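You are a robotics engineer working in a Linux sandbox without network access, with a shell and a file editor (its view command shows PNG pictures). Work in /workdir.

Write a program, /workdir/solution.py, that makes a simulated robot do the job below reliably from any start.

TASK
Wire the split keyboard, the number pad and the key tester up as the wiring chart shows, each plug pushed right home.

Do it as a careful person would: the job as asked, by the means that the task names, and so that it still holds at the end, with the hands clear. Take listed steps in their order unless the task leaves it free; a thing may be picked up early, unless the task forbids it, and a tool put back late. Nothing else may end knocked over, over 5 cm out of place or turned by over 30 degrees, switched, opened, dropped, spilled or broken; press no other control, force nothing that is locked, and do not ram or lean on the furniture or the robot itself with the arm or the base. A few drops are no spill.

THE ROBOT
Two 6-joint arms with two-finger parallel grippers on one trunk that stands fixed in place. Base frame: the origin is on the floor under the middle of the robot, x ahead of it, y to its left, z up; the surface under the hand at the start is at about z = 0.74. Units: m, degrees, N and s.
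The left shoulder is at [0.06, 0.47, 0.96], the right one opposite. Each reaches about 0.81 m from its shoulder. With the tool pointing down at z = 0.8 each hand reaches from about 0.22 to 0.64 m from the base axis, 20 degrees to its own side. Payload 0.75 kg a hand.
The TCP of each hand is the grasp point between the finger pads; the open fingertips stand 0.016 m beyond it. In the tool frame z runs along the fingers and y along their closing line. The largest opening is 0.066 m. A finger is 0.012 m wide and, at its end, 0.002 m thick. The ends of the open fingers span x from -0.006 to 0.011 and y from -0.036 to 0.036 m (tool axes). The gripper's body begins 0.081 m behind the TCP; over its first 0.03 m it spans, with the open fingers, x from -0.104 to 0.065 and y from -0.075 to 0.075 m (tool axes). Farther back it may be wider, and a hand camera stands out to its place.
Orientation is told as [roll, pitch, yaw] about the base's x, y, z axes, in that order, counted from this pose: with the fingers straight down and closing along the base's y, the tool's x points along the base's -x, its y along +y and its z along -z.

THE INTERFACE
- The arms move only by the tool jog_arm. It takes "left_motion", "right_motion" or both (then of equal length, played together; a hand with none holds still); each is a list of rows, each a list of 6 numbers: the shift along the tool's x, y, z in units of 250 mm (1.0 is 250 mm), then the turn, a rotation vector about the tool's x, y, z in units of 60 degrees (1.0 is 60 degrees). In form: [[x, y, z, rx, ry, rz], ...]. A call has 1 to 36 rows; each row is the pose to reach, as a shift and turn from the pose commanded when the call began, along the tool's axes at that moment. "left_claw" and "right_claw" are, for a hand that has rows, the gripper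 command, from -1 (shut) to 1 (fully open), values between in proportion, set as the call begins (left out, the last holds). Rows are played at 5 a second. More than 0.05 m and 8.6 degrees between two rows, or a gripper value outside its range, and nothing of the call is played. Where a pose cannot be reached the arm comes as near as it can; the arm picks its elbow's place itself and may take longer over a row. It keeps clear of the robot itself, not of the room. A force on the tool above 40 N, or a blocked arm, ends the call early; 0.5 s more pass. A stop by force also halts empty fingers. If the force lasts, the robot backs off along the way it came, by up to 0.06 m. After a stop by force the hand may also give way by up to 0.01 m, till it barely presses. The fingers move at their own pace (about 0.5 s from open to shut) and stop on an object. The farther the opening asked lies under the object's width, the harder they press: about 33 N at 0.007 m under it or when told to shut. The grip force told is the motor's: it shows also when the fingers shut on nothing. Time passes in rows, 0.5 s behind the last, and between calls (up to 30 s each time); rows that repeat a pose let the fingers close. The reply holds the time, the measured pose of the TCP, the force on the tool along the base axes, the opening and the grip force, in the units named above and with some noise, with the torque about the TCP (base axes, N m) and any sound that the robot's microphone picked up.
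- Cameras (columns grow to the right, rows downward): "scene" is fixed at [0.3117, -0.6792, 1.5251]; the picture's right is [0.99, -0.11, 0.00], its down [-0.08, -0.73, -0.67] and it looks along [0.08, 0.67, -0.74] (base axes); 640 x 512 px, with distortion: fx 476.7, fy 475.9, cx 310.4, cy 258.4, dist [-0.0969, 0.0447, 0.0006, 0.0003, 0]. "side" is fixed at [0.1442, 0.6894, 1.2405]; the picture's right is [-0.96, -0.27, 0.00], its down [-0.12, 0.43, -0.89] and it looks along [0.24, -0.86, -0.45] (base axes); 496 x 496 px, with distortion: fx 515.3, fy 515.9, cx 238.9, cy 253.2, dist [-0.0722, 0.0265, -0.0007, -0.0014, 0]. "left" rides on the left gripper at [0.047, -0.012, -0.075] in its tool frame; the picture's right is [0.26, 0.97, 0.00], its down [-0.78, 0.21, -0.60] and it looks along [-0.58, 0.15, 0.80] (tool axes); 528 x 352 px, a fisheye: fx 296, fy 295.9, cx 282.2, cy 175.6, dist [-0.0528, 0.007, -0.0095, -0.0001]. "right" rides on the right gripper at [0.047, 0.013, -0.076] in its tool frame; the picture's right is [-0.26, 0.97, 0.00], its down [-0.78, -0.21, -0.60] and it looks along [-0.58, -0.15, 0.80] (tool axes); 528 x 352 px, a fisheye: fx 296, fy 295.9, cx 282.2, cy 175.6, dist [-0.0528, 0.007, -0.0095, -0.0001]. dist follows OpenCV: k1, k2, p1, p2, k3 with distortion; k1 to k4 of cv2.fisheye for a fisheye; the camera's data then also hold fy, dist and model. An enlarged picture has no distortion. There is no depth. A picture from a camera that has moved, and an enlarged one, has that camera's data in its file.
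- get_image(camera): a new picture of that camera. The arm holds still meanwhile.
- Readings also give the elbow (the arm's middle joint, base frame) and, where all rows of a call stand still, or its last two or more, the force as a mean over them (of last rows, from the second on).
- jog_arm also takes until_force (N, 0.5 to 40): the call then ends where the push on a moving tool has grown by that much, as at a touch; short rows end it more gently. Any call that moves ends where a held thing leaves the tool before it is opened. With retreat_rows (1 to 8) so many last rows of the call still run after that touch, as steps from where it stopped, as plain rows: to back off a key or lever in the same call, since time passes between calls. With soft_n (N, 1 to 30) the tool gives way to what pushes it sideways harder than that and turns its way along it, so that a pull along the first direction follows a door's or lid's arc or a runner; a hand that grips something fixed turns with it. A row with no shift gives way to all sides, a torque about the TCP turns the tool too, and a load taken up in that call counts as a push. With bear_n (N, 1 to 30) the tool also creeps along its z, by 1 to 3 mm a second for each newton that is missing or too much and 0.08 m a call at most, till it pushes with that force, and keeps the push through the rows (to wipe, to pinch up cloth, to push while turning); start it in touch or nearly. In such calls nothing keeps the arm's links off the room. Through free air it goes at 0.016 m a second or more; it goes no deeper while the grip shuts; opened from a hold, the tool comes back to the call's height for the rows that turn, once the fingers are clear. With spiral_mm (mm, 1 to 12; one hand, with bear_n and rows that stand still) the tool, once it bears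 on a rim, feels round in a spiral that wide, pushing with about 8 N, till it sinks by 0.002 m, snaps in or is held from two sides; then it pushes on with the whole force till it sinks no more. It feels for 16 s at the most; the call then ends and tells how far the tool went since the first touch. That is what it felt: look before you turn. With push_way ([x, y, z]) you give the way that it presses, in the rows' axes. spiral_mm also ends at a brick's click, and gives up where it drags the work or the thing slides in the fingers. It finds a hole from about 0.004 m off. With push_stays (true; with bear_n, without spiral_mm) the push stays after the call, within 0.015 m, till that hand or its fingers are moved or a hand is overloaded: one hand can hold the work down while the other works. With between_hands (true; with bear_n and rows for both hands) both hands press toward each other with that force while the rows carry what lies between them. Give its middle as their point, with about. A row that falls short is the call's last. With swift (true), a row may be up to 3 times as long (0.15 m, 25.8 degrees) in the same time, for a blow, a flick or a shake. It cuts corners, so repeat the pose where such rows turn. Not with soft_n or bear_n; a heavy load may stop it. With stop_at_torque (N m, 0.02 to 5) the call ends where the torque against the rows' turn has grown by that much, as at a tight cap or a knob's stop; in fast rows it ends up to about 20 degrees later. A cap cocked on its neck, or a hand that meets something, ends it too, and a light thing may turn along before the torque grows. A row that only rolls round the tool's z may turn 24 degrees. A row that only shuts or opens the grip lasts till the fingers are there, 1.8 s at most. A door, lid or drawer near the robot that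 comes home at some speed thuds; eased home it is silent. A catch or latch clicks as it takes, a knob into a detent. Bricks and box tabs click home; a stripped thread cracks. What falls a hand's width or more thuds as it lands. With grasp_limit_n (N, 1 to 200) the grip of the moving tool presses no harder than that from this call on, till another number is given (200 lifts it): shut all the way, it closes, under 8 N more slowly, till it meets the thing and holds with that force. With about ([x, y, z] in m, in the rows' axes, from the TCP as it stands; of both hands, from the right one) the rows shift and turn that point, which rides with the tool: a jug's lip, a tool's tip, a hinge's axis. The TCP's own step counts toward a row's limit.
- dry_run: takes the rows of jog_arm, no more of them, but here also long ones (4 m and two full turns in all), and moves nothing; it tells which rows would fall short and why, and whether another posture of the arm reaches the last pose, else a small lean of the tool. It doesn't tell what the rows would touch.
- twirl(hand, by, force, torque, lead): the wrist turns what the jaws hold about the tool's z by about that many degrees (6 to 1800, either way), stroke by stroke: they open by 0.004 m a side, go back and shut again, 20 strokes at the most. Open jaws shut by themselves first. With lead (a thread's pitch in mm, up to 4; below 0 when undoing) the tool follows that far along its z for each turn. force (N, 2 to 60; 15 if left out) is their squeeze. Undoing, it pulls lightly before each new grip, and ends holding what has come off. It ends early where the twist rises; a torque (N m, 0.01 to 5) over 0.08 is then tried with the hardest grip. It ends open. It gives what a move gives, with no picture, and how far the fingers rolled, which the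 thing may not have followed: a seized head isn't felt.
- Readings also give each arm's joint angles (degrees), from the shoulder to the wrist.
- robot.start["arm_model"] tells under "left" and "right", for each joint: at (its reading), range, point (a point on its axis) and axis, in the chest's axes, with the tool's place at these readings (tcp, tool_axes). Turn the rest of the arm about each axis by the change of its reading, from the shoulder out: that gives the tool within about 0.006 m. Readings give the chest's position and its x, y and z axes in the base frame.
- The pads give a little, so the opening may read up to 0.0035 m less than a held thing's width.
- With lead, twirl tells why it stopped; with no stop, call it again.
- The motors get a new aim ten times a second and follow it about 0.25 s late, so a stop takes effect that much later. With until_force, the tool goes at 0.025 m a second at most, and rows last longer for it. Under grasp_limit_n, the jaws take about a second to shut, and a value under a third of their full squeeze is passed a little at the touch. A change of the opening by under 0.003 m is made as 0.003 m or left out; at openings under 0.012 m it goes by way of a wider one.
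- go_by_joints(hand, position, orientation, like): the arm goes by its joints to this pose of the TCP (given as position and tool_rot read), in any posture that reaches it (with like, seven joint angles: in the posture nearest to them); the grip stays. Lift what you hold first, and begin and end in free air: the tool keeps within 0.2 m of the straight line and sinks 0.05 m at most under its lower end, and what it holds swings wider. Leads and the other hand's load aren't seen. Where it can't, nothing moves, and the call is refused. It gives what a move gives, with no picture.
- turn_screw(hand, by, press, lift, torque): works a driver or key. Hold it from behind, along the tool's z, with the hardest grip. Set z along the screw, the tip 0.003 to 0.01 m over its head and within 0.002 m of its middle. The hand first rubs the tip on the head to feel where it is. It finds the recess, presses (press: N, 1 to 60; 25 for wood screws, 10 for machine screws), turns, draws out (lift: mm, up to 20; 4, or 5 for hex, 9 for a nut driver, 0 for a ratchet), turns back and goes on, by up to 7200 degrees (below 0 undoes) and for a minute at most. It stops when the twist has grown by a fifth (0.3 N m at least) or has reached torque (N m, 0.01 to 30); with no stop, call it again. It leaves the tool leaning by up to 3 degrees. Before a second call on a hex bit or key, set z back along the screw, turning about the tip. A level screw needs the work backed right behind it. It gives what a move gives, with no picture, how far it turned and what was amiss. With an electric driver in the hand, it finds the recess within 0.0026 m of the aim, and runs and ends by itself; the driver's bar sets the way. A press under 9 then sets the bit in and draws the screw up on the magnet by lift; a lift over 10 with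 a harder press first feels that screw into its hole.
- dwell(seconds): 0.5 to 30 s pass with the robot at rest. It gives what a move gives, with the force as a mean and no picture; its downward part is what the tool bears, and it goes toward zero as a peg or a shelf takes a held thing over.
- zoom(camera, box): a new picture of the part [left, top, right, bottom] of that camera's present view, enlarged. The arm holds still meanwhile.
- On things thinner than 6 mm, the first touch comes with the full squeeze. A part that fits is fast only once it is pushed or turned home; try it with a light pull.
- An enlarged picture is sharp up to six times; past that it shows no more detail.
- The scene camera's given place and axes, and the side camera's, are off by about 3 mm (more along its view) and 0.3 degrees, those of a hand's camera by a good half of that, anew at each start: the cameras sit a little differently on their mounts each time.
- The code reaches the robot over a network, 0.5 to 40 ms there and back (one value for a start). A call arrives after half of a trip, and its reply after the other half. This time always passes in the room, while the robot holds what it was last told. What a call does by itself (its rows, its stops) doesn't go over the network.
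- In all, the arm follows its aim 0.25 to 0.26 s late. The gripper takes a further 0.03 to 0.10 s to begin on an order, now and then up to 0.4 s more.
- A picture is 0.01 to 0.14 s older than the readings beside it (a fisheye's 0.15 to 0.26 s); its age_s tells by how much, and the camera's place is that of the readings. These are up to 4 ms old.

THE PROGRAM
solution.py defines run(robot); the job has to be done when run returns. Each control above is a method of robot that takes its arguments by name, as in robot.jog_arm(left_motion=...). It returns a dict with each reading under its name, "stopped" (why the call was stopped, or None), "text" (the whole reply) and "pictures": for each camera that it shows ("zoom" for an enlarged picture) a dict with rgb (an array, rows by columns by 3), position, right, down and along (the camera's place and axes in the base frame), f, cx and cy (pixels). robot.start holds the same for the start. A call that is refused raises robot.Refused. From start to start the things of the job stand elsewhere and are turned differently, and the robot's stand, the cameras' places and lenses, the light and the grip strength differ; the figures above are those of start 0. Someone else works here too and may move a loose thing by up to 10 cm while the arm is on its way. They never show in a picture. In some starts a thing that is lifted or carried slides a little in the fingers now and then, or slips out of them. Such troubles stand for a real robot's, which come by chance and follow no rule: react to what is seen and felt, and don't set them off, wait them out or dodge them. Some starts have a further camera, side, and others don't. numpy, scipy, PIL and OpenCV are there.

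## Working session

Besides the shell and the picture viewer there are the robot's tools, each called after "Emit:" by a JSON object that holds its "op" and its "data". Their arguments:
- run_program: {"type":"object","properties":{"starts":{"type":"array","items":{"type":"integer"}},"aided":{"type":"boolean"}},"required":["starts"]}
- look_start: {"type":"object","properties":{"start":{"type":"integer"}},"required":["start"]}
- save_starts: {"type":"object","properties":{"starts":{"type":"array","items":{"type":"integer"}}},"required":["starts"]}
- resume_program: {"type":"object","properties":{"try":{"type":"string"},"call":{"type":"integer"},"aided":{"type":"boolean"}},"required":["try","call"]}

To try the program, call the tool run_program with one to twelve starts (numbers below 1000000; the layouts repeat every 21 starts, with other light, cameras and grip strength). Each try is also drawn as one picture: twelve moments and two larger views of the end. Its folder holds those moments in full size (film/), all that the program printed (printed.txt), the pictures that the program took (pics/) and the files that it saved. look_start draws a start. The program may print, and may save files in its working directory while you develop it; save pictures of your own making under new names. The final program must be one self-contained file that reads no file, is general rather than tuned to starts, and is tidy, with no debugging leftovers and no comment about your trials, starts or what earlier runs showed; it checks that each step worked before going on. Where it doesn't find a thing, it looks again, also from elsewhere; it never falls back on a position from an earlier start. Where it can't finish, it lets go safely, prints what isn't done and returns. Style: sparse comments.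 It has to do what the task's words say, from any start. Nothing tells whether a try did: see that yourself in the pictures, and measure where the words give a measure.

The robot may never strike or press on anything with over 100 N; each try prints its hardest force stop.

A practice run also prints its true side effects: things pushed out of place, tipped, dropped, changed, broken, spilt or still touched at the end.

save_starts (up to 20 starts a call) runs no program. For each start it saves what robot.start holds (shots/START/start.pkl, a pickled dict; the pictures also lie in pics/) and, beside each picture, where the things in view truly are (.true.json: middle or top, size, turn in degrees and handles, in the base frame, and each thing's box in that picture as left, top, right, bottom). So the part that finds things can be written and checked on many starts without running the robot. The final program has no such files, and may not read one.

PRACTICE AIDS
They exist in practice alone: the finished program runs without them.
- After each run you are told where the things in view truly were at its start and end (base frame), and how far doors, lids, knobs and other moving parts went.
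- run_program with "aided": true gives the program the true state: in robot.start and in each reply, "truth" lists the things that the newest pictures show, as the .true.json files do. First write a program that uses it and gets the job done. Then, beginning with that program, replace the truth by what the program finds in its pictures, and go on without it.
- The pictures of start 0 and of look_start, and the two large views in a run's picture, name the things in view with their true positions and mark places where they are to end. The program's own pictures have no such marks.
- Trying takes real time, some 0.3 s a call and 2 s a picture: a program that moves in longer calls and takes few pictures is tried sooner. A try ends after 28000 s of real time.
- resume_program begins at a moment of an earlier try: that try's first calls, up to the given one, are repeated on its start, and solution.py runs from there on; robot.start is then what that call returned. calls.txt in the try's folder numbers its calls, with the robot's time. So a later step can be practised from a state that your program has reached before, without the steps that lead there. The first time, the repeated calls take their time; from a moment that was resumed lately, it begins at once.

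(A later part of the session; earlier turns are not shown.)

```bash
cd /workdir && sed -n 1,330p src/60_job.py
```

```text
# The row of devices from left to right: half width, height, and the sockets' labels, kinds and places (mm).
DEVICES = {'power pack': (30, 66, [('OUT', 'barrel', 0)]),
           'key tester': (65, 55, [('POWER', 'barrel', 42), ('USB 1', 'usb_a', 0), ('USB 2', 'usb_a', -42)]),
           'number pad': (44, 41, [('USB', 'usb_c', 0)]),
           'main half': (65, 41, [('USB', 'usb_c', 35), ('LINK', 'jack', -40)]),
           'second half': (65, 41, [('LINK', 'jack', 40)])}
CHART = {'power pack OUT': 'red', 'key tester POWER': 'red', 'key tester USB 1': 'blue', 'main half USB': 'blue',
         'key tester USB 2': 'yellow', 'number pad USB': 'yellow', 'main half LINK': 'green', 'second half LINK': 'green'}
PITCHES = range(0, -41, -4)
NO_FORCE = np.zeros(3)
CARRY_HEIGHT = TABLE + 0.048
EMPTY, STARTED, HOME = range(3)
# Ways in which a plug may have moved in the fingers: along, up (mm) and tilted (degrees).
SLIPS = [(0, 0, 0), (0, 0, -12), (0, 0, 12), (4, 0, 0), (-4, 0, 0), (0, -4, 0), (4, 0, -12), (-4, 0, 12),
         (0, 0, -24), (0, 0, 24), (8, 0, 0), (-8, 0, 0), (-12, 0, 0), (12, 0, 0), (0, -5, 20), (0, -5, -20)]


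class Setback(Exception):
    """A step did not work; the hand lets go and the job is planned anew."""


class Socket:
    def __init__(self, device, label, kind, offset):
        self.device, self.name, self.kind, self.offset = device, f'{device} {label}', kind, offset * MM
        self.colour, self.pin = CHART[self.name], PINS[kind][0] * MM
        self.sort = (self.colour, kind)
        self.pose, self.state, self.shortfall, self.tries, self.pushes = None, EMPTY, 0.0, 0, 0

    def face(self):
        """The middle of the device's front, at the table."""
        return self.pose @ shift(0, -self.offset, -SOCKET_HEIGHTS[self.kind])


def grasp_of(kind, pitch, flipped=False, clearance=1.2 * MM):
    """The tool in a plug's frame, with the fingertips so far above the plug's underside."""
    R = tool_axes(pitch, 180 * flipped)
    back = 13.5 + (0 if flipped else 0.35 * max(0, pitch + 12))
    tips = np.c_[FINGER[:2, 0], [0, 0], FINGER[:2, 1]] * MM
    drop = ((PAD - tips) @ R.T)[:, 2].max()
    return frame(R, np.array([-back * MM, 0, drop - BODIES[kind][2] / 2 * MM + clearance]) - R @ PAD)


def landing(grasp, opening, strands):
    """Where along a plug the fingers can come down with the least of other cables between or under them."""
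    def caught(offset):
        x, y, z = carry(inv(shift(offset) @ grasp), strands).T / MM
        edges = [np.interp(-z, -FINGER[k::2, 1], FINGER[k::2, 0]) for k in (0, 1)]
        return ((x > edges[0] - 2) & (x < edges[1] + 2) & (np.abs(y) < opening / 2 / MM + 3)).sum()

    return min(np.arange(-30, 13, 6) * MM, key=lambda offset: caught(offset) + abs(offset) / MM)


def distance_to(point, corners):
    corners = np.array(corners)[:, :2]
    line = corners[:-1] + np.linspace(0, 1, 20)[:, None, None] * np.diff(corners, axis=0)
    return norm(line - point[:2], axis=-1).min()


def best_order(hindrance, first_cost):
    """The job to begin with, where hindrance[i, j] is the cost of doing i before j."""
    count = len(first_cost)
    least = {0: 0.0}
    for jobs in range(1, 2**count):
        members = [i for i in range(count) if jobs >> i & 1]
        costs = [hindrance[i, members].sum() + least[jobs - 2**i] for i in members]
        least[jobs] = min(costs)
    return int(np.argmin(np.add(costs, first_cost)))


class Wiring:
    def __init__(self, robot):
        self.rig = Rig(robot)
        self.arms, self.look = self.rig.arms, self.rig.look
        self.sockets = [Socket(device, *entry) for device, (_, _, entries) in DEVICES.items() for entry in entries]
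        self.surveyed, self.squared, self.rounds, self.pops = False, set(), 0, 0
        self.loose, self.clutter, self.held, self.pinched = [], np.zeros((0, 2)), None, set()

    def having(self, *states):
        return [socket for socket in self.sockets if socket.state in states]

    # Getting about

    def rise(self, arm, height=TABLE + 0.09):
        T = arm.pose()
        if T[2, 3] < height - 0.02:
            arm.step(shift(-0.004, 0, height - T[2, 3]) @ T, force=NO_FORCE, rest=0)

    def travel(self, arm, goal):
        """Takes an empty hand to a goal, over the top of the cables."""
        for other in self.arms:
            if other is not arm:
                self.park(other)
        self.rise(arm)
        if not arm.anchored:
            arm.anchor(shift(z=0.03) @ arm.reading())
        here, via = arm.pose(), []
        if norm(here[:2, 3] - goal[:2, 3]) > 0.03:
            via = [shift(z=max(0.01, TABLE + 0.075 - goal[2, 3])) @ goal]
        if not arm.step(goal, via, claw=WIDE_OPEN):
            raise Setback('the hand was stopped on its way')

    def park(self, arm):
        goal = frame(tool_axes(5), [0.32, arm.sign * 0.36, TABLE + 0.26])
        if norm(arm.pose()[:3, 3] - goal[:3, 3]) > 0.04:
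            self.rise(arm)
            arm.step(goal, claw=WIDE_OPEN, rest=1)

    def easiest(self, goal_at):
        """The arm and the pitch that reach goal_at(pitch) best."""
        cost, k, pitch = min((arm.strain(goal_at(pitch)) + ((pitch + 16) / 12)**2, k, pitch)
                             for k, arm in enumerate(self.arms) for pitch in PITCHES[3:])
        if cost == np.inf:
            return self.arms[int(goal_at(0)[1, 3] < 0)], PITCHES[-1]
        return self.arms[k], pitch

    def hits_devices(self, tool, opening):
        points = carry(tool, np.vstack([HAND, finger_points(-1, opening), finger_points(1, opening)]))
        for socket in self.sockets:
            half_width, height, _ = DEVICES[socket.device]
            x, y, z = carry(inv(socket.face()), points).T / MM
            if ((x > -1.5) & (np.abs(y) < half_width + 8) & (z < height + 8)).any():
                return True
        return False

    # Sockets

    def sockets_in(self, arm, view, T, depth, half_width, half_height):
        """The empty sockets about T. They stand upright, which tells the hand's true tilt."""
        found = find_sockets(view, T, depth, half_width, half_height)
        if found:
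            weight = 1 if view.scale(T) > 4 else 0.6
            tilt = np.mean([turn_of(level(S)[:3, :3] @ S[:3, :3].T) for _, S in found], 0)
            arm.twist = turned(weight * tilt) @ arm.twist
        found = [(kind, level(arm.pose() @ inv(view.tool) @ S)) for kind, S in found]
        log('  sockets', *['%s %s %.1f' % (k, S[:3, 3] * 1e3, heading(S)) for k, S in found], angles(arm.twist))
        return found

    def survey(self):
        """Looks along the row till every empty socket is found."""
        found, wanted = [], self.having(EMPTY)
        for x, z, first in ((0.36, 0.83, 0.37), (0.39, 0.82, 0.41), (0.33, 0.83, 0.39), (0.27, 0.83, 0.45)):
            for arm in self.arms:
                for y in arm.sign * np.arange(first, 0, -0.085):
                    self.travel(arm, frame(tool_axes(-8), [x, y, z]))
                    T = shift(x + 0.15, y, TABLE + 0.021)
                    view = self.look(arm, box_points(T, -56, 56, 78, 27))
                    for kind, S in self.sockets_in(arm, view, T, 56, 68, 22):
                        found = [(k, other) for k, other in found if norm(other[:2, 3] - S[:2, 3]) > 0.026] + [(kind, S)]
            found.sort(key=lambda item: -item[1][1, 3])
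            if [kind for kind, _ in found] == [socket.kind for socket in wanted]:
                for socket, (_, S) in zip(wanted, found):
                    if socket.pose is not None:
                        self.move_device(socket, S)
                    socket.pose = S
                self.surveyed = True
                return
        raise Setback('not all sockets were found')

    def viewpoint(self, socket, pitch, ahead=0.0, aside=0.0, up=0.0):
        R = tool_axes(pitch, heading(socket.pose))
        height = 0.05 - SOCKET_HEIGHTS[socket.kind] + up
        return frame(R, carry(socket.pose, [ahead - 0.035, aside, height]) - R @ PAD)

    def move_device(self, socket, S):
        """Takes S as the socket's pose, and its neighbours along."""
        if socket.pose[0, 3] - S[0, 3] > 0.014 or abs(heading(S) - heading(socket.pose)) > 6:
            self.squared.discard(socket.device)
        change = S @ inv(socket.pose)
        for other in self.sockets:
            if other.device == socket.device:
                other.pose = level(change @ other.pose)

    def see_empty(self, arm, view, socket):
        for kind, S in self.sockets_in(arm, view, socket.pose, 14, 22, 14):
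            if kind == socket.kind and abs(S[1, 3] - socket.pose[1, 3]) < 0.021:
                self.move_device(socket, S)
                return True
        return False

    def locate(self, arm, socket, pitch):
        """Measures an empty socket from near by, with the hand that will work on it."""
        for offset in ((0, 0, 0), (0, 0.018, 0.012), (0.015, -0.018, 0.025), (0.02, 0, 0.005)):
            self.travel(arm, self.viewpoint(socket, pitch, *offset))
            if self.see_empty(arm, self.look(arm, box_points(socket.pose, -12, 12, 32, 19)), socket):
                return
        if self.examine(socket) is None:
            self.surveyed = False
        raise Setback(f'{socket.name} is not as it was')

    def square(self, socket):
        """Slides a device back against the rail, which then holds it against the plugs."""
        corner = np.array([FINGER[0, 0], 0, FINGER[0, 1]]) * MM

        def tool_at(pitch, x):
            R, (_, y, z) = tool_axes(pitch), socket.face()[:3, 3]
            return frame(R, [x, y + 0.008 * np.sign(y) * (abs(y) < 0.04), z + 0.019] - R @ corner)

        rail = max(other.face()[0, 3] for other in self.sockets)
        arm, pitch = self.easiest(lambda pitch: tool_at(pitch, rail))
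        self.locate(arm, socket, pitch)
        x = socket.face()[0, 3]
        arm.step(tool_at(pitch, x - 0.016), [shift(z=0.03) @ tool_at(pitch, x - 0.016)], claw=0.038)
        arm.step(tool_at(pitch, x - 0.008))
        force, x = 0, carry(arm.pose(), corner)[0]
        for _ in range(50):
            pushed = arm.step(tool_at(pitch, x + 0.004), force=force * EYE[0], rest=2)
            before, x = x, carry(arm.pose(), corner)[0]
            log('  square', force, carry(arm.pose(), corner) * 1e3, np.array(arm.value('contact_force')))
            stuck = x - before < 0.0015
            if not pushed or (stuck and (force >= 17 or arm.value('contact_force')[0] < -27)):
                break
            force += 3.5 * stuck
        arm.step(tool_at(pitch, x - 0.02), [arm.pose()], force=NO_FORCE, rest=0)
        self.move_device(socket, shift(x, *socket.face()[1:3, 3]) @ inv(socket.face()) @ socket.pose)
        self.locate(arm, socket, pitch)
        self.squared.add(socket.device)

    def examine(self, socket):
        """Looks whether a socket is empty or its plug home or standing out; None where nothing could be told."""
        arm, pitch = self.easiest(lambda pitch: self.viewpoint(socket, pitch, 0.018))
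        for aside, up in ((0, 0), (0.015, 0.015), (-0.015, 0.015), (0, 0.03)):
            self.travel(arm, self.viewpoint(socket, pitch, 0.018, aside, up))
            view = self.look(arm, box_points(socket.pose, -45, 6, 22, 12))
            shortfall = self.measure_shortfall(view, socket)
            if shortfall is not None:
                socket.shortfall, socket.state = shortfall, HOME if shortfall < 1.3 * MM else STARTED
                return socket.state
            if self.see_empty(arm, view, socket):
                socket.state = EMPTY
                return EMPTY
        return None

    def measure_shortfall(self, view, socket):
        """How far the plug in a socket stands out from being home; None where no plug shows in it."""
        place = socket.pose[:3, 3]
        floor = Floor(view, place[:2] - [0.07, 0.035], place[:2] + [0.012, 0.035], place[2])
        places = [T[:3, 3] for _, T in floor.candidates(socket.colour) if norm(T[:3, 3] - place) < 0.025] + [place]
        starts = [frame(euler(yaw=heading(socket.pose)), p) @ shift(x) for x in (0, -0.005, 0.005) for p in places]
        P, share = best_fit(view, starts, socket.sort, spread(6, 4), 3)
        if share < 0.45:
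            return None
        hidden = view.hidden.copy()
        for cloud in (body_points(socket.kind), pin_points(socket.kind) * [0.2, 1, 1]):
            view.hide(view.pixels(cloud, P), 0.4 * view.scale(P))
        fits = [fit_socket(view, P @ shift(x), None, spread(2, 1), 1.2) for x in np.arange(0, socket.pin, 2 * MM)]
        S, plate = max(fits, key=lambda fit: fit[1] + likeness(view, fit[0], socket.kind)[0])
        match, view.hidden = likeness(view, S, socket.kind)[0], hidden
        front, eye = carry(inv(S), [P[:3, 3], view.pose[:3, 3]])
        on_axis = front + (eye - front) * front[2] / (front[2] - eye[2])
        log('  check', socket.name, '%.2f %.2f %.2f' % (share, plate, match), front * 1e3, on_axis * 1e3)
        if plate < 0.6 or match < 0.6 or abs(front[2]) > 4 * MM or abs(on_axis[1]) > 2 * MM:
            return None
        socket.pose = frame(socket.pose[:3, :3], S[:3, 3])
        return -on_axis[0]

    # Loose plugs

    def plugs_in(self, view, low, high, wanted, leeway, height=TABLE + 5 * MM):
        floor = Floor(view, low, high, height)
        plugs = find_plugs(view, floor, wanted, leeway)
        for socket in self.having(HOME):
            spot = view.pixels([-13 * MM, 0, 0], socket.pose)
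            plugs = [plug for plug in plugs if plug.colour != socket.colour
                     or norm(view.pixels(plug.middle()) - spot) > 24 * view.scale(socket.pose)]
        return floor, plugs

    def sweep(self):
        """Looks over the table for the plugs that are still loose."""
        wanted = [socket.sort for socket in self.having(EMPTY)]
        known = np.array([plug.middle()[1] for plug in self.loose if plug.sort in wanted] or [0.4])
        front = max(socket.pose[0, 3] for socket in self.sockets)
        rows = sorted(np.arange(0.36, -0.37, -0.18), key=lambda y: np.abs(known - y).min() > 0.11)
        seen, self.clutter = [], np.zeros((0, 2))
        for y, x, height in [(y, 0.32, 0.26) for y in rows] + [(y, 0.35, 0.19) for y in np.arange(0.45, -0.46, -0.18)]:
            arm = self.arms[int(y < 0)]
            self.travel(arm, frame(tool_axes(5), [x, y + 0.02 * (self.rounds % 3 - 1), TABLE + height]))
            view = self.look(arm, box_points(shift(front, y, TABLE), 250 - front / MM, 0, 115, 0))
            floor, plugs = self.plugs_in(view, (0.21, y - 0.14), (front + 0.008, y + 0.14), wanted,
                                         spread([6, 6, 4], [3, 3, 12]))
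            self.clutter = np.vstack([self.clutter, floor.points[floor.coloured][::5]])
            seen += plugs
            self.loose = []
            for plug in sorted(seen, key=lambda plug: -plug.quality):
                same = [other for other in self.loose if other.colour == plug.colour]
                if (sum(other.kind == plug.kind for other in same) < wanted.count(plug.sort)
                        and all(norm(other.middle() - plug.middle()) > 0.018 for other in same)):
                    self.loose.append(plug)
            if sum(plug.quality > 2.05 for plug in self.loose) == len(wanted):
                break

    def refind(self, arm, plug, radius, leeway):
        """Measures a plug anew; gives the view and the plug's pose, or None."""
        middle = plug.middle()
        view = self.look(arm, box_points(shift(*middle), -radius - 8, radius, radius, 0))
        reach = (radius + 30) * MM
        _, plugs = self.plugs_in(view, middle[:2] - reach, middle[:2] + reach, [plug.sort], leeway, middle[2])
        plugs = [other for other in plugs if norm(other.middle() - middle) < radius * MM]
        if not plugs:
            return None
        plug.pose = max(plugs, key=lambda other: other.quality - 10 * norm(other.middle() - middle)).pose
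        return view, plug.pose

    def grasp(self, arm, plug, pitch, flipped=False):
        """Closes the fingers on a plug. They come down where no other cable runs and slide along to it."""
        width = BODIES[plug.kind][1] * MM
        opening = width + 0.009
        grasp = grasp_of(plug.kind, pitch, flipped, 4.3 * MM if plug.sort in self.pinched else 1.2 * MM)
        for x, y, z in ((0.008, 0.04, -0.075), (0.015, 0, -0.1), (0.015, -0.03, -0.08)):
            above = level(plug.pose) @ grasp @ shift(x, arm.sign * y, z)
            self.travel(arm, above if arm.strain(above) < np.inf else level(plug.pose) @ grasp @ shift(z=z))
            far = self.refind(arm, plug, 45, spread([6, 6, 8], [4, 4, 12]))
            if far:
                break
        for _ in range(3):
            before = level(plug.pose)
            if far:
                arm.step(shift(z=0.028) @ before @ grasp, [shift(z=0.045) @ before @ grasp], claw=width + 0.03)
            near = far and self.refind(arm, plug, 24, spread([6, 6, 6], [5, 5, 12]))
            if not near:
                raise Setback(f'the {plug.colour} plug is not where it was')
            if (np.abs(gap(before, level(plug.pose))) < spread(8, 6)).all():
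                break
        strands = find_strands(plug, [far, near])
        offset = landing(grasp, opening, strands)
        log('  strands', len(strands), offset * 1e3)
        goal, start = level(plug.pose) @ grasp, level(plug.pose) @ shift(offset) @ grasp
        if self.hits_devices(start, opening):
            start = goal
```

```bash
cd /workdir && sed -n 331,640p src/60_job.py
```

```text
        arm.step(shift(z=0.024) @ start, claw=opening)
        for up in (0.014, 0.006):
            arm.nudge(PAD, carry(start, PAD) + up * UP, learn=up > 0.01)
        if start is not goal and abs(offset) > MM:
            for part in np.linspace(0, 1, 2 + int(abs(offset) / 0.012)):
                arm.nudge(PAD, carry(start + part * (goal - start), PAD) + 1.5 * MM * UP, learn=False)
        arm.nudge(PAD, carry(goal, PAD), learn=False)
        miss = carry(arm.pose(), PAD) - carry(goal, PAD)
        log('  down', miss * 1e3, np.array(arm.value('contact_force')))
        if miss[2] > 1.2 * MM:
            arm.nudge(PAD, carry(goal, PAD) + (miss[2] + 0.8 * MM) * UP, learn=False)
        arm.grip(0)
        log('  grip', '%.1f' % (arm.value('width') * 1e3), arm.value('grip_force'))
        self.held = arm, plug, pitch, flipped
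        plug.in_hand = inv(arm.pose()) @ plug.pose
        plug.in_hand[1, 3] = arm.finger_offset
        excess = arm.value('width') - width + 1.2 * MM
        if abs(excess) > 1.6 * MM:
            self.pinched = self.pinched | {plug.sort} if excess > 0 else self.pinched - {plug.sort}
            self.let_go(arm)
            raise Setback(f'the {plug.colour} plug was not gripped cleanly')
        return offset < -MM

    def pick(self, arm, plug, pitch, flipped=False):
        from_under = self.grasp(arm, plug, pitch, flipped)
        via = [shift(*plug.pose[:3, 0] * -0.025 + 0.004 * UP) @ arm.pose()] if from_under else []
        start = via[0] if via else arm.pose()
        arm.step(shift(-0.008, 0, max(0.02, CARRY_HEIGHT - plug.pose[2, 3])) @ start, via, force=NO_FORCE, pace=0.015)

    def sight(self, arm, plug, socket=None, search=7):
        """Measures the plug in the fingers, and the socket through the gap between them."""
        if arm.value('width') < 0.005:
            self.let_go(arm)
            raise Setback(f'the {plug.colour} plug slipped out')
        H = plug.in_hand
        points = box_points(arm.pose() @ H, -34, PINS[plug.kind][0], 8, 5)
        view = self.look(arm, np.vstack([points, box_points(socket.pose, 0, 0, 8, 9)]) if socket else points)
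        yaw = 180 * (H[0, 0] > 0)
        flat = frame(FINGERS_DOWN @ euler(0, np.degrees(np.arctan2(H[2, 0], abs(H[0, 0]))), yaw), H[:3, 3])
        pivot = shift(*carry(inv(flat), PAD))
        starts = [view.tool @ flat @ pivot @ frame(euler(0, tilt), [x * MM, 0, z * MM]) @ inv(pivot) for x, z, tilt in SLIPS]
        P, share = best_fit(view, starts, plug.sort, spread(3, [1, 8, 1]), 2.5)
        log('  hand', (inv(view.tool) @ P)[:3, 3] * 1e3, angles(FINGERS_DOWN @ (inv(view.tool) @ P)[:3, :3]), '%.2f' % share)
        if share < 0.4:
            raise Setback(f'the {plug.colour} plug does not sit in the fingers')
        plug.in_hand = H = inv(view.tool) @ P
        arm.finger_offset = float(np.clip(H[1, 3], -0.003, 0.003))
        if not socket:
            return False
        hide_fingers(view, arm.value('width'), arm.finger_offset, 0.4 * MM)
        for cloud in (body_points(plug.kind), pin_points(plug.kind)):
            view.hide(view.pixels(cloud, P), 0.5 * view.scale(P))
        for score, S in search_face(view, socket.pose, [socket.kind], search, search, (0,), 0.2)[:2]:
            S, share = fit_socket(view, S, socket.kind, spread(2.5, [0.5, 0.3, 1.5]), 1.0)
            log('  sock', (inv(socket.pose) @ S)[:3, 3] * 1e3, '%.2f %.2f' % (score, share), np.array(likeness(view, S, socket.kind)) * 100, 'TIP', carry(inv(S) @ P, [socket.pin, 0, 0]) * 1e3, angles(inv(S) @ P))
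            if share > 0.7 and score > 0.6:
                socket.pose = S
                return True
        return False

    def lay_down(self, arm, plug, spot):
        """Sets the held plug down on the table, where spot is its pose, and lets go."""
        tool = spot @ inv(plug.in_hand)
        lifted = shift(z=max(0, CARRY_HEIGHT - spot[2, 3]))
        arm.step(shift(z=0.003) @ tool, [lifted @ tool], force=NO_FORCE, pace=0.02)
        plug.pose = spot
        self.let_go(arm)

    def let_go(self, arm):
        arm.grip(min(arm.value('width') + 0.011, WIDE_OPEN))
        self.held = None
        arm.step(shift(-0.003, 0, 0.035) @ arm.pose(), force=NO_FORCE, rest=0, pace=0.015)

    # Plugging in

    def tip(self, arm, plug, socket):
        """The pin's tip in the socket's frame."""
        return carry(inv(socket.pose) @ arm.pose() @ plug.in_hand, [socket.pin, 0, 0])

    def tool_for(self, plug, socket, depth):
        return socket.pose @ shift(depth - socket.pin) @ inv(plug.in_hand)

    def check_hold(self, arm, plug, socket):
        tool = self.tool_for(plug, socket, socket.pin)
        lowest = carry(tool, HAND)[:, 2].min() - socket.face()[2, 3]
        if arm.strain(tool) == np.inf or self.hits_devices(tool, arm.value('width')) or lowest < 0.008:
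            raise Setback(f'the {plug.colour} plug sits badly in the fingers')

    def line_up(self, arm, plug, socket):
        self.check_hold(arm, plug, socket)
        arm.step(self.tool_for(plug, socket, -0.013))
        if not self.sight(arm, plug, socket):
            raise Setback(f'{socket.name} does not show past the plug')
        arm.step(self.tool_for(plug, socket, -0.009))
        for depth in (-6.5, -4.5, -3.5, -3, -2.5, -2.5):
            arm.nudge(carry(plug.in_hand, [socket.pin, 0, 0]), carry(socket.pose, [depth * MM, 0, 0]), learn=depth < -4)
            if depth in (-6.5, -3.5):
                self.sight(arm, plug, socket, 3)
            tip = self.tip(arm, plug, socket)
            log('  glide', depth, tip * 1e3)
            if depth > -5 and np.abs(tip[1:]).max() < 0.6 * MM:
                break
        arm.nudge(carry(plug.in_hand, [socket.pin, 0, 0]), carry(socket.pose, [1.0 * MM, 0, 0]), learn=False)

    def press(self, arm, plug, socket):
        """Pushes straight in, ever harder, till the plug snaps home. False where the pin has missed."""
        snaps = self.rig.snaps
        for force in (3, 7, 11, 15, 18, 21, 24, 27, 30):
            tip = self.tip(arm, plug, socket)
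            if tip[0] < 3 * MM and self.sight(arm, plug, socket, 3):
                tip = self.tip(arm, plug, socket)
            log('  press', force, tip * 1e3, np.array(arm.value('contact_force')))
            if tip[0] < 1 * MM and (force > 21 or np.abs(tip[1:]).max() > 2.8 * MM):
                break
            arm.step(self.tool_for(plug, socket, tip[0] + 1.5 * MM), force=force * socket.pose[:3, 0])
            if self.rig.snaps > snaps:
                break
        log('  pressed', force, self.tip(arm, plug, socket) * 1e3, self.rig.snaps - snaps)
        depth = self.tip(arm, plug, socket)[0]
        arm.step(arm.pose(), force=NO_FORCE, rest=1)
        return self.rig.snaps > snaps or depth > socket.pin - 1.5 * MM

    def insert(self, arm, plug, socket):
        self.sight(arm, plug)
        self.check_hold(arm, plug, socket)
        before = self.tool_for(plug, socket, -0.022)
        above = shift(-0.008, 0, CARRY_HEIGHT - TABLE - SOCKET_HEIGHTS[socket.kind]) @ before
        if not arm.step(before, [above], pace=0.025):
            raise Setback('the hand was stopped on its way')
        self.sight(arm, plug, socket, 10)
        for _ in range(4):
            self.line_up(arm, plug, socket)
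            if self.press(arm, plug, socket):
                return self.let_go(arm)
            arm.step(shift(*socket.pose[:3, 0] * -0.014) @ arm.pose(), force=NO_FORCE)
            self.sight(arm, plug, socket)
        raise Setback(f'the plug did not go into {socket.name}')

    def push_again(self, socket):
        """Takes hold of a plug that stands out of its socket and pushes it home."""
        log('JOB again', socket.name, socket.shortfall * 1e3)
        socket.pushes += 1
        _, arm, pitch = min(self.ways(socket), key=lambda way: way[0])
        plug = Plug(*socket.sort, socket.pose @ shift(-socket.shortfall), 3)
        self.grasp(arm, plug, pitch)
        self.held = None
        try:
            self.sight(arm, plug)
            socket.pose = level(arm.pose() @ plug.in_hand) @ shift(socket.shortfall)
            self.press(arm, plug, socket)
        finally:
            self.let_go(arm)
            self.examine(socket)

    # Planning

    def hold_cost(self, arm, pose, kind, pitch, flipped=False):
        tool = level(pose) @ grasp_of(kind, pitch, flipped)
        if self.hits_devices(tool, BODIES[kind][1] * MM + 0.009):
            return np.inf
        return arm.strain(tool) + 0.3 * arm.strain(shift(z=0.04) @ tool)

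    def ways(self, socket):
        """The arms and pitches that can push a plug into this socket, as (cost, arm, pitch)."""
        liked = -16 + (0, -6, 5)[socket.tries % 3]
        ways = [(arm.strain(socket.pose @ grasp_of(socket.kind, pitch)) + ((pitch - liked) / 14)**2, arm, pitch)
                for arm in self.arms for pitch in PITCHES]
        ways = [way for way in ways if way[0] < np.inf]
        if not ways:
            raise Setback(f'{socket.name} is out of reach')
        least = min(way[0] for way in ways)
        return [(cost - least, arm, pitch) for cost, arm, pitch in ways]

    def best_way(self, pose, socket, ways):
        return min(((cost + self.hold_cost(arm, pose, socket.kind, pitch), arm, pitch) for cost, arm, pitch in ways),
                   key=lambda way: way[0])

    def blocks(self, pose, socket):
        x, y, _ = carry(inv(socket.pose) @ pose, np.outer([6, -13, -30], EYE[0]) * MM).T
        return SOCKET_HEIGHTS[socket.kind] < 0.02 and ((x > -0.058) & (np.abs(y) < 0.02)).any()

    def free_spot(self, arm, plug, pitch, flipped, socket=None):
        """A clear place to lay a plug down; with a socket, one from which it can be plugged in there."""
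        front = min(other.pose[0, 3] for other in self.sockets)
        ways = self.ways(socket) if socket else None
        here, spots = plug.middle(), []
        for x in front - np.array([0.045, 0.07, 0.095, 0.12]):
            for y in here[1] + np.arange(-0.2, 0.201, 0.02):
                for yaw in (0, -40, 40) if abs(heading(plug.pose)) < 90 else np.sign(heading(plug.pose)) * np.array([40, 80, 120]):
                    spot = frame(euler(yaw=yaw), [x - 0.013, y, TABLE + BODIES[plug.kind][2] / 2 * MM]) @ shift(0.013)
                    crowd = (np.abs(self.clutter - [x - 0.013, y]) < [0.03, 0.022]).all(1).sum()
                    cost = 12 * norm(spot[:2, 3] - here[:2]) + min(crowd / 12, 4) + abs(yaw) / 20
                    spots.append((cost + 4 * any(self.blocks(spot, other) for other in self.having(EMPTY)), spot))
        best = (np.inf, None)
        for cost, spot in sorted(spots, key=lambda item: item[0]):
            if cost < best[0] and self.sockets[-1].pose[1, 3] - 0.08 < spot[1, 3] < self.sockets[0].pose[1, 3] + 0.02:
                cost += self.hold_cost(arm, spot, plug.kind, pitch, flipped)
                if cost < best[0] and socket:
                    cost += 2 * min(self.best_way(spot, socket, ways)[0], 8 + 40 * abs(spot[1, 3] - socket.pose[1, 3]))
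                best = min(best, (cost, spot), key=lambda item: item[0])
        return best[1]

    def shift_plug(self, plug, socket=None):
        """Moves a plug to a better place on the table."""
        holds = [(self.hold_cost(arm, plug.pose, plug.kind, pitch, flipped) + ((pitch + 16) / 16)**2 + 3 * flipped,
                  k, pitch, flipped) for k, arm in enumerate(self.arms) for pitch in PITCHES for flipped in (False, True)]
        for cost, k, pitch, flipped in sorted(holds)[:6]:
            spot = self.free_spot(self.arms[k], plug, pitch, flipped, socket) if cost < np.inf else None
            if spot is not None:
                log('SHIFT', plug.colour, k, pitch, flipped, spot[:3, 3] * 1e3, heading(spot))
                self.pick(self.arms[k], plug, pitch, flipped)
                return self.lay_down(self.arms[k], plug, spot)
        raise Setback(f'the {plug.colour} plug lies out of reach')

    def hindrance(self, job, later):
        """What it costs to do a job before another: its cable is laid over the other's plug, or the like."""
        (socket, plug), (other_socket, other) = job, later
        trail = [carry(socket.pose, [-0.055, 0, 0]), *carry(plug.pose, [[-0.055, 0, 0], [-0.11, 0, 0]])]
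        cord = carry(other.pose, [[-0.035, 0, 0], [-0.11, 0, 0]])
        return (4 * max(0, 1 - distance_to(other.middle(), trail) / 0.04) + 6 * self.blocks(other.pose, socket)
                + max(0, 1 - distance_to(carry(other_socket.pose, [-0.04, 0, 0]), trail) / 0.03)
                + 2 * max(0, 1 - distance_to(plug.middle(), cord) / 0.025))

    def next_job(self):
        jobs = []
        for socket in self.having(EMPTY):
            mates = [plug for plug in self.loose if plug.sort == socket.sort and all(plug is not job[1] for job in jobs)]
            twin = next(other for other in self.sockets if other.colour == socket.colour and other is not socket)
            if mates:
                jobs.append((socket, max(mates, key=lambda plug: plug.middle()[1] * (socket.pose - twin.pose)[1, 3])))
        if not jobs:
            raise Setback('no loose plug was found')
        hindrance = np.array([[self.hindrance(job, later) * (job is not later) for later in jobs] for job in jobs])
        return jobs[best_order(hindrance, [2 * socket.tries + 3 * max(0, 2.2 - plug.quality) + 0.02 * rank
                                           for rank, (socket, plug) in enumerate(jobs)])]

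    def plug_next(self):
        self.sweep()
        socket, plug = self.next_job()
        cost, arm, pitch = self.best_way(plug.pose, socket, self.ways(socket))
        blockers = [other for other in self.loose if other is not plug and self.blocks(other.pose, socket)]
        log('JOB', socket.name, plug.pose[:3, 3] * 1e3, angles(plug.pose), '%.2f' % plug.quality, arm.side, pitch, '%.1f' % cost, len(blockers))
        socket.tries += 1
        if blockers or cost > 6 + socket.tries:
            self.shift_plug(*(blockers[:1] or (plug, socket)))
            socket.tries -= 1
            return
        self.locate(arm, socket, pitch)
        if socket.device in self.squared:
            self.pick(arm, plug, pitch)
            snaps = self.rig.snaps
            self.insert(arm, plug, socket)
            self.loose.remove(plug)
            socket.state = HOME if self.rig.snaps > snaps else STARTED
            self.examine(socket)

    def recover(self):
        """Lays down whatever is held."""
        if self.held:
            arm, plug, pitch, flipped = self.held
            plug.pose = arm.pose() @ plug.in_hand
            spot = self.free_spot(arm, plug, pitch, flipped) if plug.pose[2, 3] > TABLE + 0.012 else None
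            if spot is None:
                self.let_go(arm)
            else:
                arm.step(shift(-0.015, 0, 0.015) @ arm.pose(), force=NO_FORCE, rest=0)
                self.lay_down(arm, plug, spot)

    def advance(self):
        """Does the next step; True once every plug has been seen home."""
        if not self.surveyed:
            self.survey()
        for device in DEVICES:
            empty = [socket for socket in self.having(EMPTY) if socket.device == device]
            if empty and device not in self.squared:
                self.square(min(empty, key=lambda socket: abs(socket.offset)))
        started = [socket for socket in self.having(STARTED) if socket.pushes < 3]
        if self.rig.pops > self.pops or not (started or self.having(EMPTY)):
            self.pops = self.rig.pops
            for socket in self.having(STARTED, HOME):
                self.examine(socket)
            return not self.having(EMPTY) and all(socket.pushes >= 3 for socket in self.having(STARTED))
        if started:
            self.push_again(started[0])
        else:
            self.plug_next()
        return False

    def run(self):
        for self.rounds in range(36):
            try:
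                if self.advance():
                    return
            except Setback as setback:
                log('SETBACK', setback)
                self.recover()


def run(robot):
    wiring = Wiring(robot)
    try:
        wiring.run()
    except robot.Refused as problem:
        print('Stopped:', problem)
    for arm in wiring.arms:
        wiring.park(arm)
    for socket in wiring.having(EMPTY, STARTED):
        print(f'Not done: the {socket.colour} plug is not home in {socket.name}.')
```

```bash
cd /workdir && cat work/sum.py work/show.py work/lib.py work/crop.py; ls runs; ls runs/016_start15 | head -20
```

```text
import sys,re,glob
for run in sys.argv[1:]:
  for d in sorted(glob.glob(f'/workdir/runs/{run}*')):
    print('==',d.split('/')[-1]); line='';pic=0;last=None;rep=0
    out=[]
    for l in open(d+'/log.txt'):
        w=l.split()
        if not w: continue
        n=[float(x) for x in re.findall(r'-?\d+\.?\d*',l[l.find('['):])] if '[' in l else []
        if w[0]=='pic': pic=int(w[1])
        elif w[0]=='JOB':
            out.append(line)
            name=l[4:l.find('[')].strip() if '[' in l else l[4:].strip()
            line='%d %s'%(pic,name)+(' (%d,%d|%d) %s'%(n[0],n[1],n[5],' '.join(w[-5:-1])) if n else '')
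        elif w[0]=='SHIFT': line+=' SHIFT(%s %s %s %s->%d,%d|%d)'%(w[1][0],w[2],w[3],w[4][0],n[0],n[1],n[3])
        elif w[0]=='strands' and float(w[2]): line+=' land%+d'%float(w[2])
        elif w[0]=='down' and (abs(n[1])>2.5 or abs(n[2])>2.2): line+=' down%s'%n[:3]
        elif w[0]=='grip': line+=' g'+w[1]
        elif w[0]=='pressed': line+=' P%s%s'%(w[1],'' if n[3] else '(miss %s)'%n[:3])
        elif w[0]=='check':
            f=[float(x) for x in l[:l.find('[')].split()[-3:]]
            line+=' c%.1f'%-n[3] if f[1]>=0.6 and f[2]>=0.6 else ' c?'
        elif w[0]=='SETBACK': line+=' !!'+' '.join(w[1:])
        elif 'heard' in l and 'heard: snap\n' not in l: line+=' <%s@%d>'%(l[l.find('heard')+7:].strip()[:30],pic)
        elif 'stopped in' in l: line+=' <STOP@%d %s>'%(pic,l[l.find('hand)')+6:][:22] if 'force on' not in l else re.search(r'limit at (\d+)',l).group(1)+'N')
    out.append(line)
    for l in out[:24]:
        if l: print(l[:330])
    if len(out)>24: print('...',len(out),out[-1][:200])
import sys,pickle,glob,cv2,numpy as np
def load(run,i):
    f=glob.glob(f'/workdir/runs/{run}*/**/{i:03d}_*.pkl',recursive=True)[0]
    p,r=pickle.load(open(f,'rb'))
    if p['rgb'].ndim<3: p['rgb']=cv2.imdecode(p['rgb'],1)
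    return p,r
def mont(ims,cols,out='/workdir/work/v.jpg',gamma=1.0,scale=1.0):
    H=max(i.shape[0] for i in ims);W=max(i.shape[1] for i in ims)
    ims=[np.pad(i,((0,H-i.shape[0]),(0,W-i.shape[1]),(0,0))) for i in ims]
    while len(ims)%cols: ims.append(ims[0]*0)
    m=np.vstack([np.hstack(ims[k:k+cols]) for k in range(0,len(ims),cols)])
    m=((m/255.)**gamma*255).astype(np.uint8)
    if scale!=1: m=cv2.resize(m,None,fx=scale,fy=scale,interpolation=cv2.INTER_AREA if scale<1 else cv2.INTER_CUBIC)
    cv2.imwrite(out,m[:,:,::-1],[1,92])
if __name__=='__main__':
    run=sys.argv[1]; idx=eval(sys.argv[2]); cols=int(sys.argv[3]); g=float(sys.argv[4]) if len(sys.argv)>4 else 1
    sc=float(sys.argv[5]) if len(sys.argv)>5 else 1
    ims=[]
    for i in idx:
        im=load(run,i)[0]['rgb'].copy(); cv2.putText(im,str(i),(5,20),0,0.6,(255,255,0),2); ims.append(im)
    mont(ims,cols,gamma=g,scale=sc)
import glob,sys
sys.path.insert(0,'/workdir/work')
from show import load,mont
for _f in sorted(glob.glob('/workdir/src/[1-9]*.py')): exec(compile(open(_f).read(),_f,'exec'))
np.set_printoptions(precision=4,suppress=True,linewidth=200)
def dots(im,uv,c=(0,255,0),r=1):
    for u in uv.reshape(-1,2):
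        if np.abs(u).max()<5000: cv2.circle(im,(int(round(u[0]*16)),int(round(u[1]*16))),int(r*16*0.7),c,-1,cv2.LINE_AA,4)
def drawplug(im,v,T,kind):
    dots(im,silhouette(v,T,body_points(kind))[1]); dots(im,silhouette(v,T,pin_points(kind))[1],(255,0,255)); dots(im,silhouette(v,T,sleeve_points(kind))[1],(0,255,255))
def log(*a): pass
def view_of(run,i):
    pic,r=load(run,i); v=View(pic); v.pose=r['pose']; v.tool=r['tool']; v.balance=r['balance']; v.r=r; v.pic=pic
    hide_fingers(v,r[r['side']+'_width'],r['offset'],1.2*MM); return v
def outline(im,v):
    cs,_=cv2.findContours(v.hidden,cv2.RETR_LIST,cv2.CHAIN_APPROX_NONE); cv2.drawContours(im,cs,-1,(255,128,0),1)
import sys
from show import *
run=sys.argv[1]; idx=eval(sys.argv[2]); cols=int(sys.argv[3]); x0,y0,x1,y1=eval(sys.argv[4]); sc=float(sys.argv[5]); g=float(sys.argv[6])
ims=[]
for i in idx:
    im=cv2.resize(load(run,i)[0]['rgb'][y0:y1,x0:x1],None,fx=sc,fy=sc,interpolation=cv2.INTER_CUBIC); cv2.putText(im,str(i),(5,20),0,0.6,(255,0,0),2); ims.append(im)
mont(ims,cols,gamma=g)
003_start0
004_start0
005_start0
006_start0
007_start0
008_start1
009_start0
010_start0
011_start0
012_start0
013_start0
014_start0
015_start0
015_start3
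015_start7
016_start15
016_start20
016_start3
016_start5
000_left.pkl
001_left.pkl
002_left.pkl
003_left.pkl
004_left.pkl
005_right.pkl
006_right.pkl
007_right.pkl
008_right.pkl
009_right.pkl
010_left.pkl
011_left.pkl
012_left.pkl
013_left.pkl
014_left.pkl
015_left.pkl
016_left.pkl
017_left.pkl
018_right.pkl
019_right.pkl
```

Emit:
{"op": "run_program", "data": {"starts": [1,2,4,6,8,9], "aided": true}}

```text
start 1: the program ran to its end; ended at 1366 s after 1102 calls; force stops 0; side effects: none; picture: runs/017_start1/film.png
truly, at the start (base frame, m): red cable middle [0.317, 0.312, 0.744]; red plug middle [0.391, 0.384, 0.745], turned -73.0 degrees; red plug middle [0.423, 0.296, 0.745], turned -72.0 degrees; yellow cable middle [0.333, 0.3, 0.743]; yellow plug middle [0.432, 0.341, 0.744], turned -96.0 degrees; yellow plug middle [0.42, 0.241, 0.744], turned -94.0 degrees; blue cable middle [0.301, 0.138, 0.742]; blue plug middle [0.441, 0.163, 0.744], turned -121.0 degrees; blue plug middle [0.341, 0.002, 0.744], turned -121.0 degrees; green cable middle [0.279, -0.249, 0.743]; green plug middle [0.365, -0.182, 0.745], turned -80.0 degrees; green plug middle [0.383, -0.28, 0.745], turned -80.0 degrees; power pack middle [0.544, 0.345, 0.773], turned -86.0 degrees; main keyboard half middle [0.536, -0.056, 0.761], turned -90.0 degrees; key tester middle [0.538, 0.223, 0.767], turned -91.0 degrees; number pad middle [0.537, 0.079, 0.761], turned -87.0 degrees
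truly, at the end (base frame, m): red cable middle [0.41, 0.256, 0.759]; red plug middle [0.484, 0.339, 0.768], turned -83.0 degrees; red plug middle [0.486, 0.264, 0.768], turned -87.0 degrees; yellow cable middle [0.407, 0.133, 0.755]; yellow plug middle [0.399, 0.058, 0.748], turned -150.0 degrees; yellow plug middle [0.485, 0.084, 0.755], turned -92.0 degrees; blue cable middle [0.389, 0.102, 0.748]; blue plug middle [0.486, 0.223, 0.768], turned -90.0 degrees; blue plug middle [0.484, -0.025, 0.755], turned -91.0 degrees; green cable middle [0.392, -0.135, 0.747]; green plug middle [0.488, -0.1, 0.755], turned -90.0 degrees; green plug middle [0.488, -0.173, 0.755], turned -90.0 degrees; power pack middle [0.547, 0.345, 0.773], turned -86.0 degrees; key tester middle [0.549, 0.223, 0.767], turned -90.0 degrees; second keyboard half middle [0.549, -0.213, 0.761], turned -90.0 degrees; number pad middle [0.549, 0.083, 0.761], turned -90.0 degrees
Not done: the yellow plug is not home in key tester USB 2.

start 2: the program ran to its end; ended at 1414 s after 1132 calls; force stops 0; side effects: none; picture: runs/017_start2/film.png
truly, at the start (base frame, m): red cable middle [0.289, 0.156, 0.743]; red plug middle [0.37, 0.225, 0.745], turned -78.0 degrees; red plug middle [0.391, 0.127, 0.745], turned -78.0 degrees; yellow cable middle [0.299, 0.108, 0.744]; yellow plug middle [0.386, 0.169, 0.744], turned -83.0 degrees; yellow plug middle [0.397, 0.07, 0.744], turned -83.0 degrees; blue cable middle [0.247, -0.062, 0.741]; blue plug middle [0.371, 0.012, 0.744], turned -100.0 degrees; blue plug middle [0.327, -0.186, 0.745], turned -109.0 degrees; green cable middle [0.29, -0.216, 0.743]; green plug middle [0.352, -0.124, 0.745], turned -61.0 degrees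; green plug middle [0.397, -0.217, 0.745], turned -63.0 degrees; main keyboard half middle [0.541, -0.107, 0.761], turned -90.0 degrees; number pad middle [0.548, 0.036, 0.761], turned -90.0 degrees; power pack middle [0.541, 0.289, 0.773], turned -84.0 degrees; key tester middle [0.546, 0.171, 0.767], turned -91.0 degrees
truly, at the end (base frame, m): red cable middle [0.392, 0.25, 0.754]; red plug middle [0.486, 0.291, 0.768], turned -88.0 degrees; red plug middle [0.486, 0.212, 0.767], turned -90.0 degrees; yellow cable middle [0.393, 0.088, 0.752]; yellow plug middle [0.486, 0.129, 0.768], turned -90.0 degrees; yellow plug middle [0.485, 0.037, 0.755], turned -90.0 degrees; blue cable middle [0.388, 0.046, 0.75]; blue plug middle [0.486, 0.171, 0.768], turned -90.0 degrees; blue plug middle [0.485, -0.075, 0.755], turned -90.0 degrees; green cable middle [0.357, -0.225, 0.745]; green plug middle [0.396, -0.138, 0.745], turned -65.0 degrees; green plug middle [0.488, -0.24, 0.755], turned -90.0 degrees; power pack middle [0.549, 0.292, 0.773], turned -90.0 degrees; second keyboard half middle [0.549, -0.28, 0.761], turned -90.0 degrees; key tester middle [0.549, 0.17, 0.767], turned -90.0 degrees; main keyboard half middle [0.549, -0.11, 0.761], turned -90.0 degrees
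Not done: the green plug is not home in main half LINK.

start 4: the program ran to its end; ended at 2391 s after 1874 calls; force stops 0; side effects: none; picture: runs/017_start4/film.png
truly, at the start (base frame, m): red cable middle [0.362, 0.125, 0.744]; red plug middle [0.395, 0.218, 0.745], turned -57.0 degrees; red plug middle [0.477, 0.145, 0.745], turned -56.0 degrees; yellow cable middle [0.371, 0.113, 0.743]; yellow plug middle [0.473, 0.168, 0.744], turned -85.0 degrees; yellow plug middle [0.453, 0.071, 0.745], turned -80.0 degrees; blue cable middle [0.312, -0.022, 0.742]; blue plug middle [0.435, 0.037, 0.744], turned -109.0 degrees; blue plug middle [0.387, -0.146, 0.744], turned -108.0 degrees; green cable middle [0.35, -0.275, 0.743]; green plug middle [0.455, -0.245, 0.745], turned -102.0 degrees; green plug middle [0.435, -0.343, 0.745], turned -102.0 degrees; key tester middle [0.581, 0.167, 0.767], turned -93.0 degrees; power pack middle [0.598, 0.3, 0.773], turned -90.0 degrees; number pad middle [0.598, 0.036, 0.761], turned -90.0 degrees; main keyboard half middle [0.579, -0.103, 0.761], turned -85.0 degrees
truly, at the end (base frame, m): red cable middle [0.442, 0.257, 0.754]; red plug middle [0.535, 0.302, 0.768], turned -91.0 degrees; red plug middle [0.536, 0.209, 0.768], turned -89.0 degrees; yellow cable middle [0.46, 0.032, 0.757]; yellow plug middle [0.534, 0.033, 0.746], turned -27.0 degrees; yellow plug middle [0.534, 0.038, 0.756], turned -89.0 degrees; blue cable middle [0.478, -0.003, 0.757]; blue plug middle [0.543, 0.124, 0.754], turned -90.0 degrees; blue plug middle [0.535, -0.067, 0.755], turned -90.0 degrees; green cable middle [0.442, -0.188, 0.747]; green plug middle [0.539, -0.142, 0.755], turned -90.0 degrees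; green plug middle [0.538, -0.236, 0.755], turned -91.0 degrees; power pack middle [0.598, 0.301, 0.773], turned -91.0 degrees; second keyboard half middle [0.599, -0.276, 0.761], turned -90.0 degrees; key tester middle [0.599, 0.167, 0.767], turned -90.0 degrees
Not done: the blue plug is not home in key tester USB 1.
Not done: the yellow plug is not home in key tester USB 2.

start 6: the program ran to its end; ended at 900 s after 749 calls; force stops 1, the hardest at 59 N; side effects: none; picture: runs/017_start6/film.png
truly, at the start (base frame, m): red cable middle [0.353, 0.301, 0.743]; red plug middle [0.453, 0.338, 0.745], turned -97.0 degrees; red plug middle [0.441, 0.239, 0.745], turned -97.0 degrees; yellow cable middle [0.355, 0.155, 0.743]; yellow plug middle [0.454, 0.196, 0.744], turned -96.0 degrees; yellow plug middle [0.443, 0.096, 0.744], turned -96.0 degrees; blue cable middle [0.328, -0.004, 0.742]; blue plug middle [0.466, 0.03, 0.744], turned -118.0 degrees; blue plug middle [0.377, -0.136, 0.744], turned -118.0 degrees; green cable middle [0.35, -0.272, 0.743]; green plug middle [0.452, -0.235, 0.745], turned -98.0 degrees; green plug middle [0.438, -0.334, 0.745], turned -98.0 degrees; main keyboard half middle [0.583, -0.099, 0.761], turned -88.0 degrees; key tester middle [0.579, 0.167, 0.767], turned -93.0 degrees; power pack middle [0.579, 0.3, 0.773], turned -89.0 degrees; number pad middle [0.598, 0.036, 0.761], turned -90.0 degrees
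truly, at the end (base frame, m): red cable middle [0.442, 0.256, 0.754]; red plug middle [0.536, 0.298, 0.768], turned -92.0 degrees; red plug middle [0.536, 0.21, 0.768], turned -90.0 degrees; yellow cable middle [0.443, 0.086, 0.754]; yellow plug middle [0.535, 0.126, 0.768], turned -91.0 degrees; yellow plug middle [0.534, 0.035, 0.755], turned -89.0 degrees; blue cable middle [0.433, 0.054, 0.75]; blue plug middle [0.536, 0.168, 0.768], turned -90.0 degrees; blue plug middle [0.534, -0.063, 0.755], turned -90.0 degrees; green cable middle [0.441, -0.18, 0.747]; green plug middle [0.538, -0.138, 0.755], turned -90.0 degrees; green plug middle [0.537, -0.219, 0.755], turned -89.0 degrees; power pack middle [0.598, 0.296, 0.773], turned -91.0 degrees; second keyboard half middle [0.598, -0.258, 0.761], turned -89.0 degrees; key tester middle [0.599, 0.168, 0.767], turned -90.0 degrees

start 8: the program ran to its end; ended at 612 s after 521 calls; force stops 0; side effects: none; picture: runs/017_start8/film.png
truly, at the start (base frame, m): red cable middle [0.32, 0.348, 0.743]; red plug middle [0.416, 0.394, 0.745], turned -92.0 degrees; red plug middle [0.413, 0.294, 0.745], turned -92.0 degrees; yellow cable middle [0.288, 0.144, 0.743]; yellow plug middle [0.365, 0.216, 0.744], turned -74.0 degrees; yellow plug middle [0.391, 0.121, 0.744], turned -77.0 degrees; blue cable middle [0.245, -0.049, 0.741]; blue plug middle [0.304, 0.069, 0.744], turned -75.0 degrees; blue plug middle [0.38, -0.088, 0.744], turned -64.0 degrees; green cable middle [0.293, -0.209, 0.743]; green plug middle [0.4, -0.191, 0.745], turned -108.0 degrees; green plug middle [0.369, -0.286, 0.745], turned -108.0 degrees; main keyboard half middle [0.54, -0.046, 0.761], turned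 -92.0 degrees; second keyboard half middle [0.544, -0.2, 0.761], turned -92.0 degrees; number pad middle [0.548, 0.086, 0.761], turned -90.0 degrees; key tester middle [0.542, 0.236, 0.767], turned -88.0 degrees
truly, at the end (base frame, m): red cable middle [0.392, 0.322, 0.754]; red plug middle [0.486, 0.366, 0.768], turned -89.0 degrees; red plug middle [0.486, 0.279, 0.768], turned -89.0 degrees; yellow cable middle [0.393, 0.143, 0.752]; yellow plug middle [0.486, 0.196, 0.768], turned -90.0 degrees; yellow plug middle [0.485, 0.087, 0.755], turned -90.0 degrees; blue cable middle [0.389, 0.114, 0.75]; blue plug middle [0.485, 0.238, 0.768], turned -89.0 degrees; blue plug middle [0.485, -0.014, 0.755], turned -91.0 degrees; green cable middle [0.392, -0.124, 0.747]; green plug middle [0.488, -0.088, 0.755], turned -90.0 degrees; green plug middle [0.488, -0.163, 0.755], turned -90.0 degrees; power pack middle [0.549, 0.367, 0.773], turned -90.0 degrees; key tester middle [0.549, 0.238, 0.767], turned -90.0 degrees; second keyboard half middle [0.549, -0.203, 0.761], turned -90.0 degrees; number pad middle [0.549, 0.086, 0.761], turned -90.0 degrees

start 9: the program ran to its end; ended at 617 s after 521 calls; force stops 0; side effects: none; picture: runs/017_start9/film.png
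truly, at the start (base frame, m): red cable middle [0.342, 0.295, 0.743]; red plug middle [0.427, 0.359, 0.745], turned -81.0 degrees; red plug middle [0.443, 0.261, 0.745], turned -81.0 degrees; yellow cable middle [0.332, 0.163, 0.743]; yellow plug middle [0.425, 0.216, 0.744], turned -88.0 degrees; yellow plug middle [0.427, 0.116, 0.744], turned -88.0 degrees; blue cable middle [0.272, 0.023, 0.742]; blue plug middle [0.402, 0.079, 0.744], turned -109.0 degrees; blue plug middle [0.341, -0.1, 0.744], turned -109.0 degrees; green cable middle [0.337, -0.27, 0.743]; green plug middle [0.428, -0.211, 0.745], turned -84.0 degrees; green plug middle [0.437, -0.31, 0.745], turned -84.0 degrees; power pack middle [0.523, 0.36, 0.773], turned -84.0 degrees; key tester middle [0.543, 0.229, 0.767], turned -88.0 degrees; main keyboard half middle [0.543, -0.058, 0.761], turned -93.0 degrees; number pad middle [0.548, 0.086, 0.761], turned -90.0 degrees
truly, at the end (base frame, m): red cable middle [0.392, 0.315, 0.754]; red plug middle [0.486, 0.359, 0.768], turned -89.0 degrees; red plug middle [0.486, 0.272, 0.768], turned -89.0 degrees; yellow cable middle [0.393, 0.139, 0.751]; yellow plug middle [0.486, 0.189, 0.768], turned -90.0 degrees; yellow plug middle [0.484, 0.088, 0.755], turned -90.0 degrees; blue cable middle [0.389, 0.104, 0.751]; blue plug middle [0.486, 0.231, 0.768], turned -90.0 degrees; blue plug middle [0.485, -0.024, 0.755], turned -90.0 degrees; green cable middle [0.392, -0.136, 0.747]; green plug middle [0.488, -0.099, 0.755], turned -90.0 degrees; green plug middle [0.488, -0.175, 0.755], turned -90.0 degrees; power pack middle [0.549, 0.359, 0.773], turned -90.0 degrees; key tester middle [0.549, 0.23, 0.767], turned -90.0 degrees; second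 keyboard half middle [0.549, -0.215, 0.761], turned -90.0 degrees; number pad middle [0.549, 0.087, 0.761], turned -90.0 degrees
```

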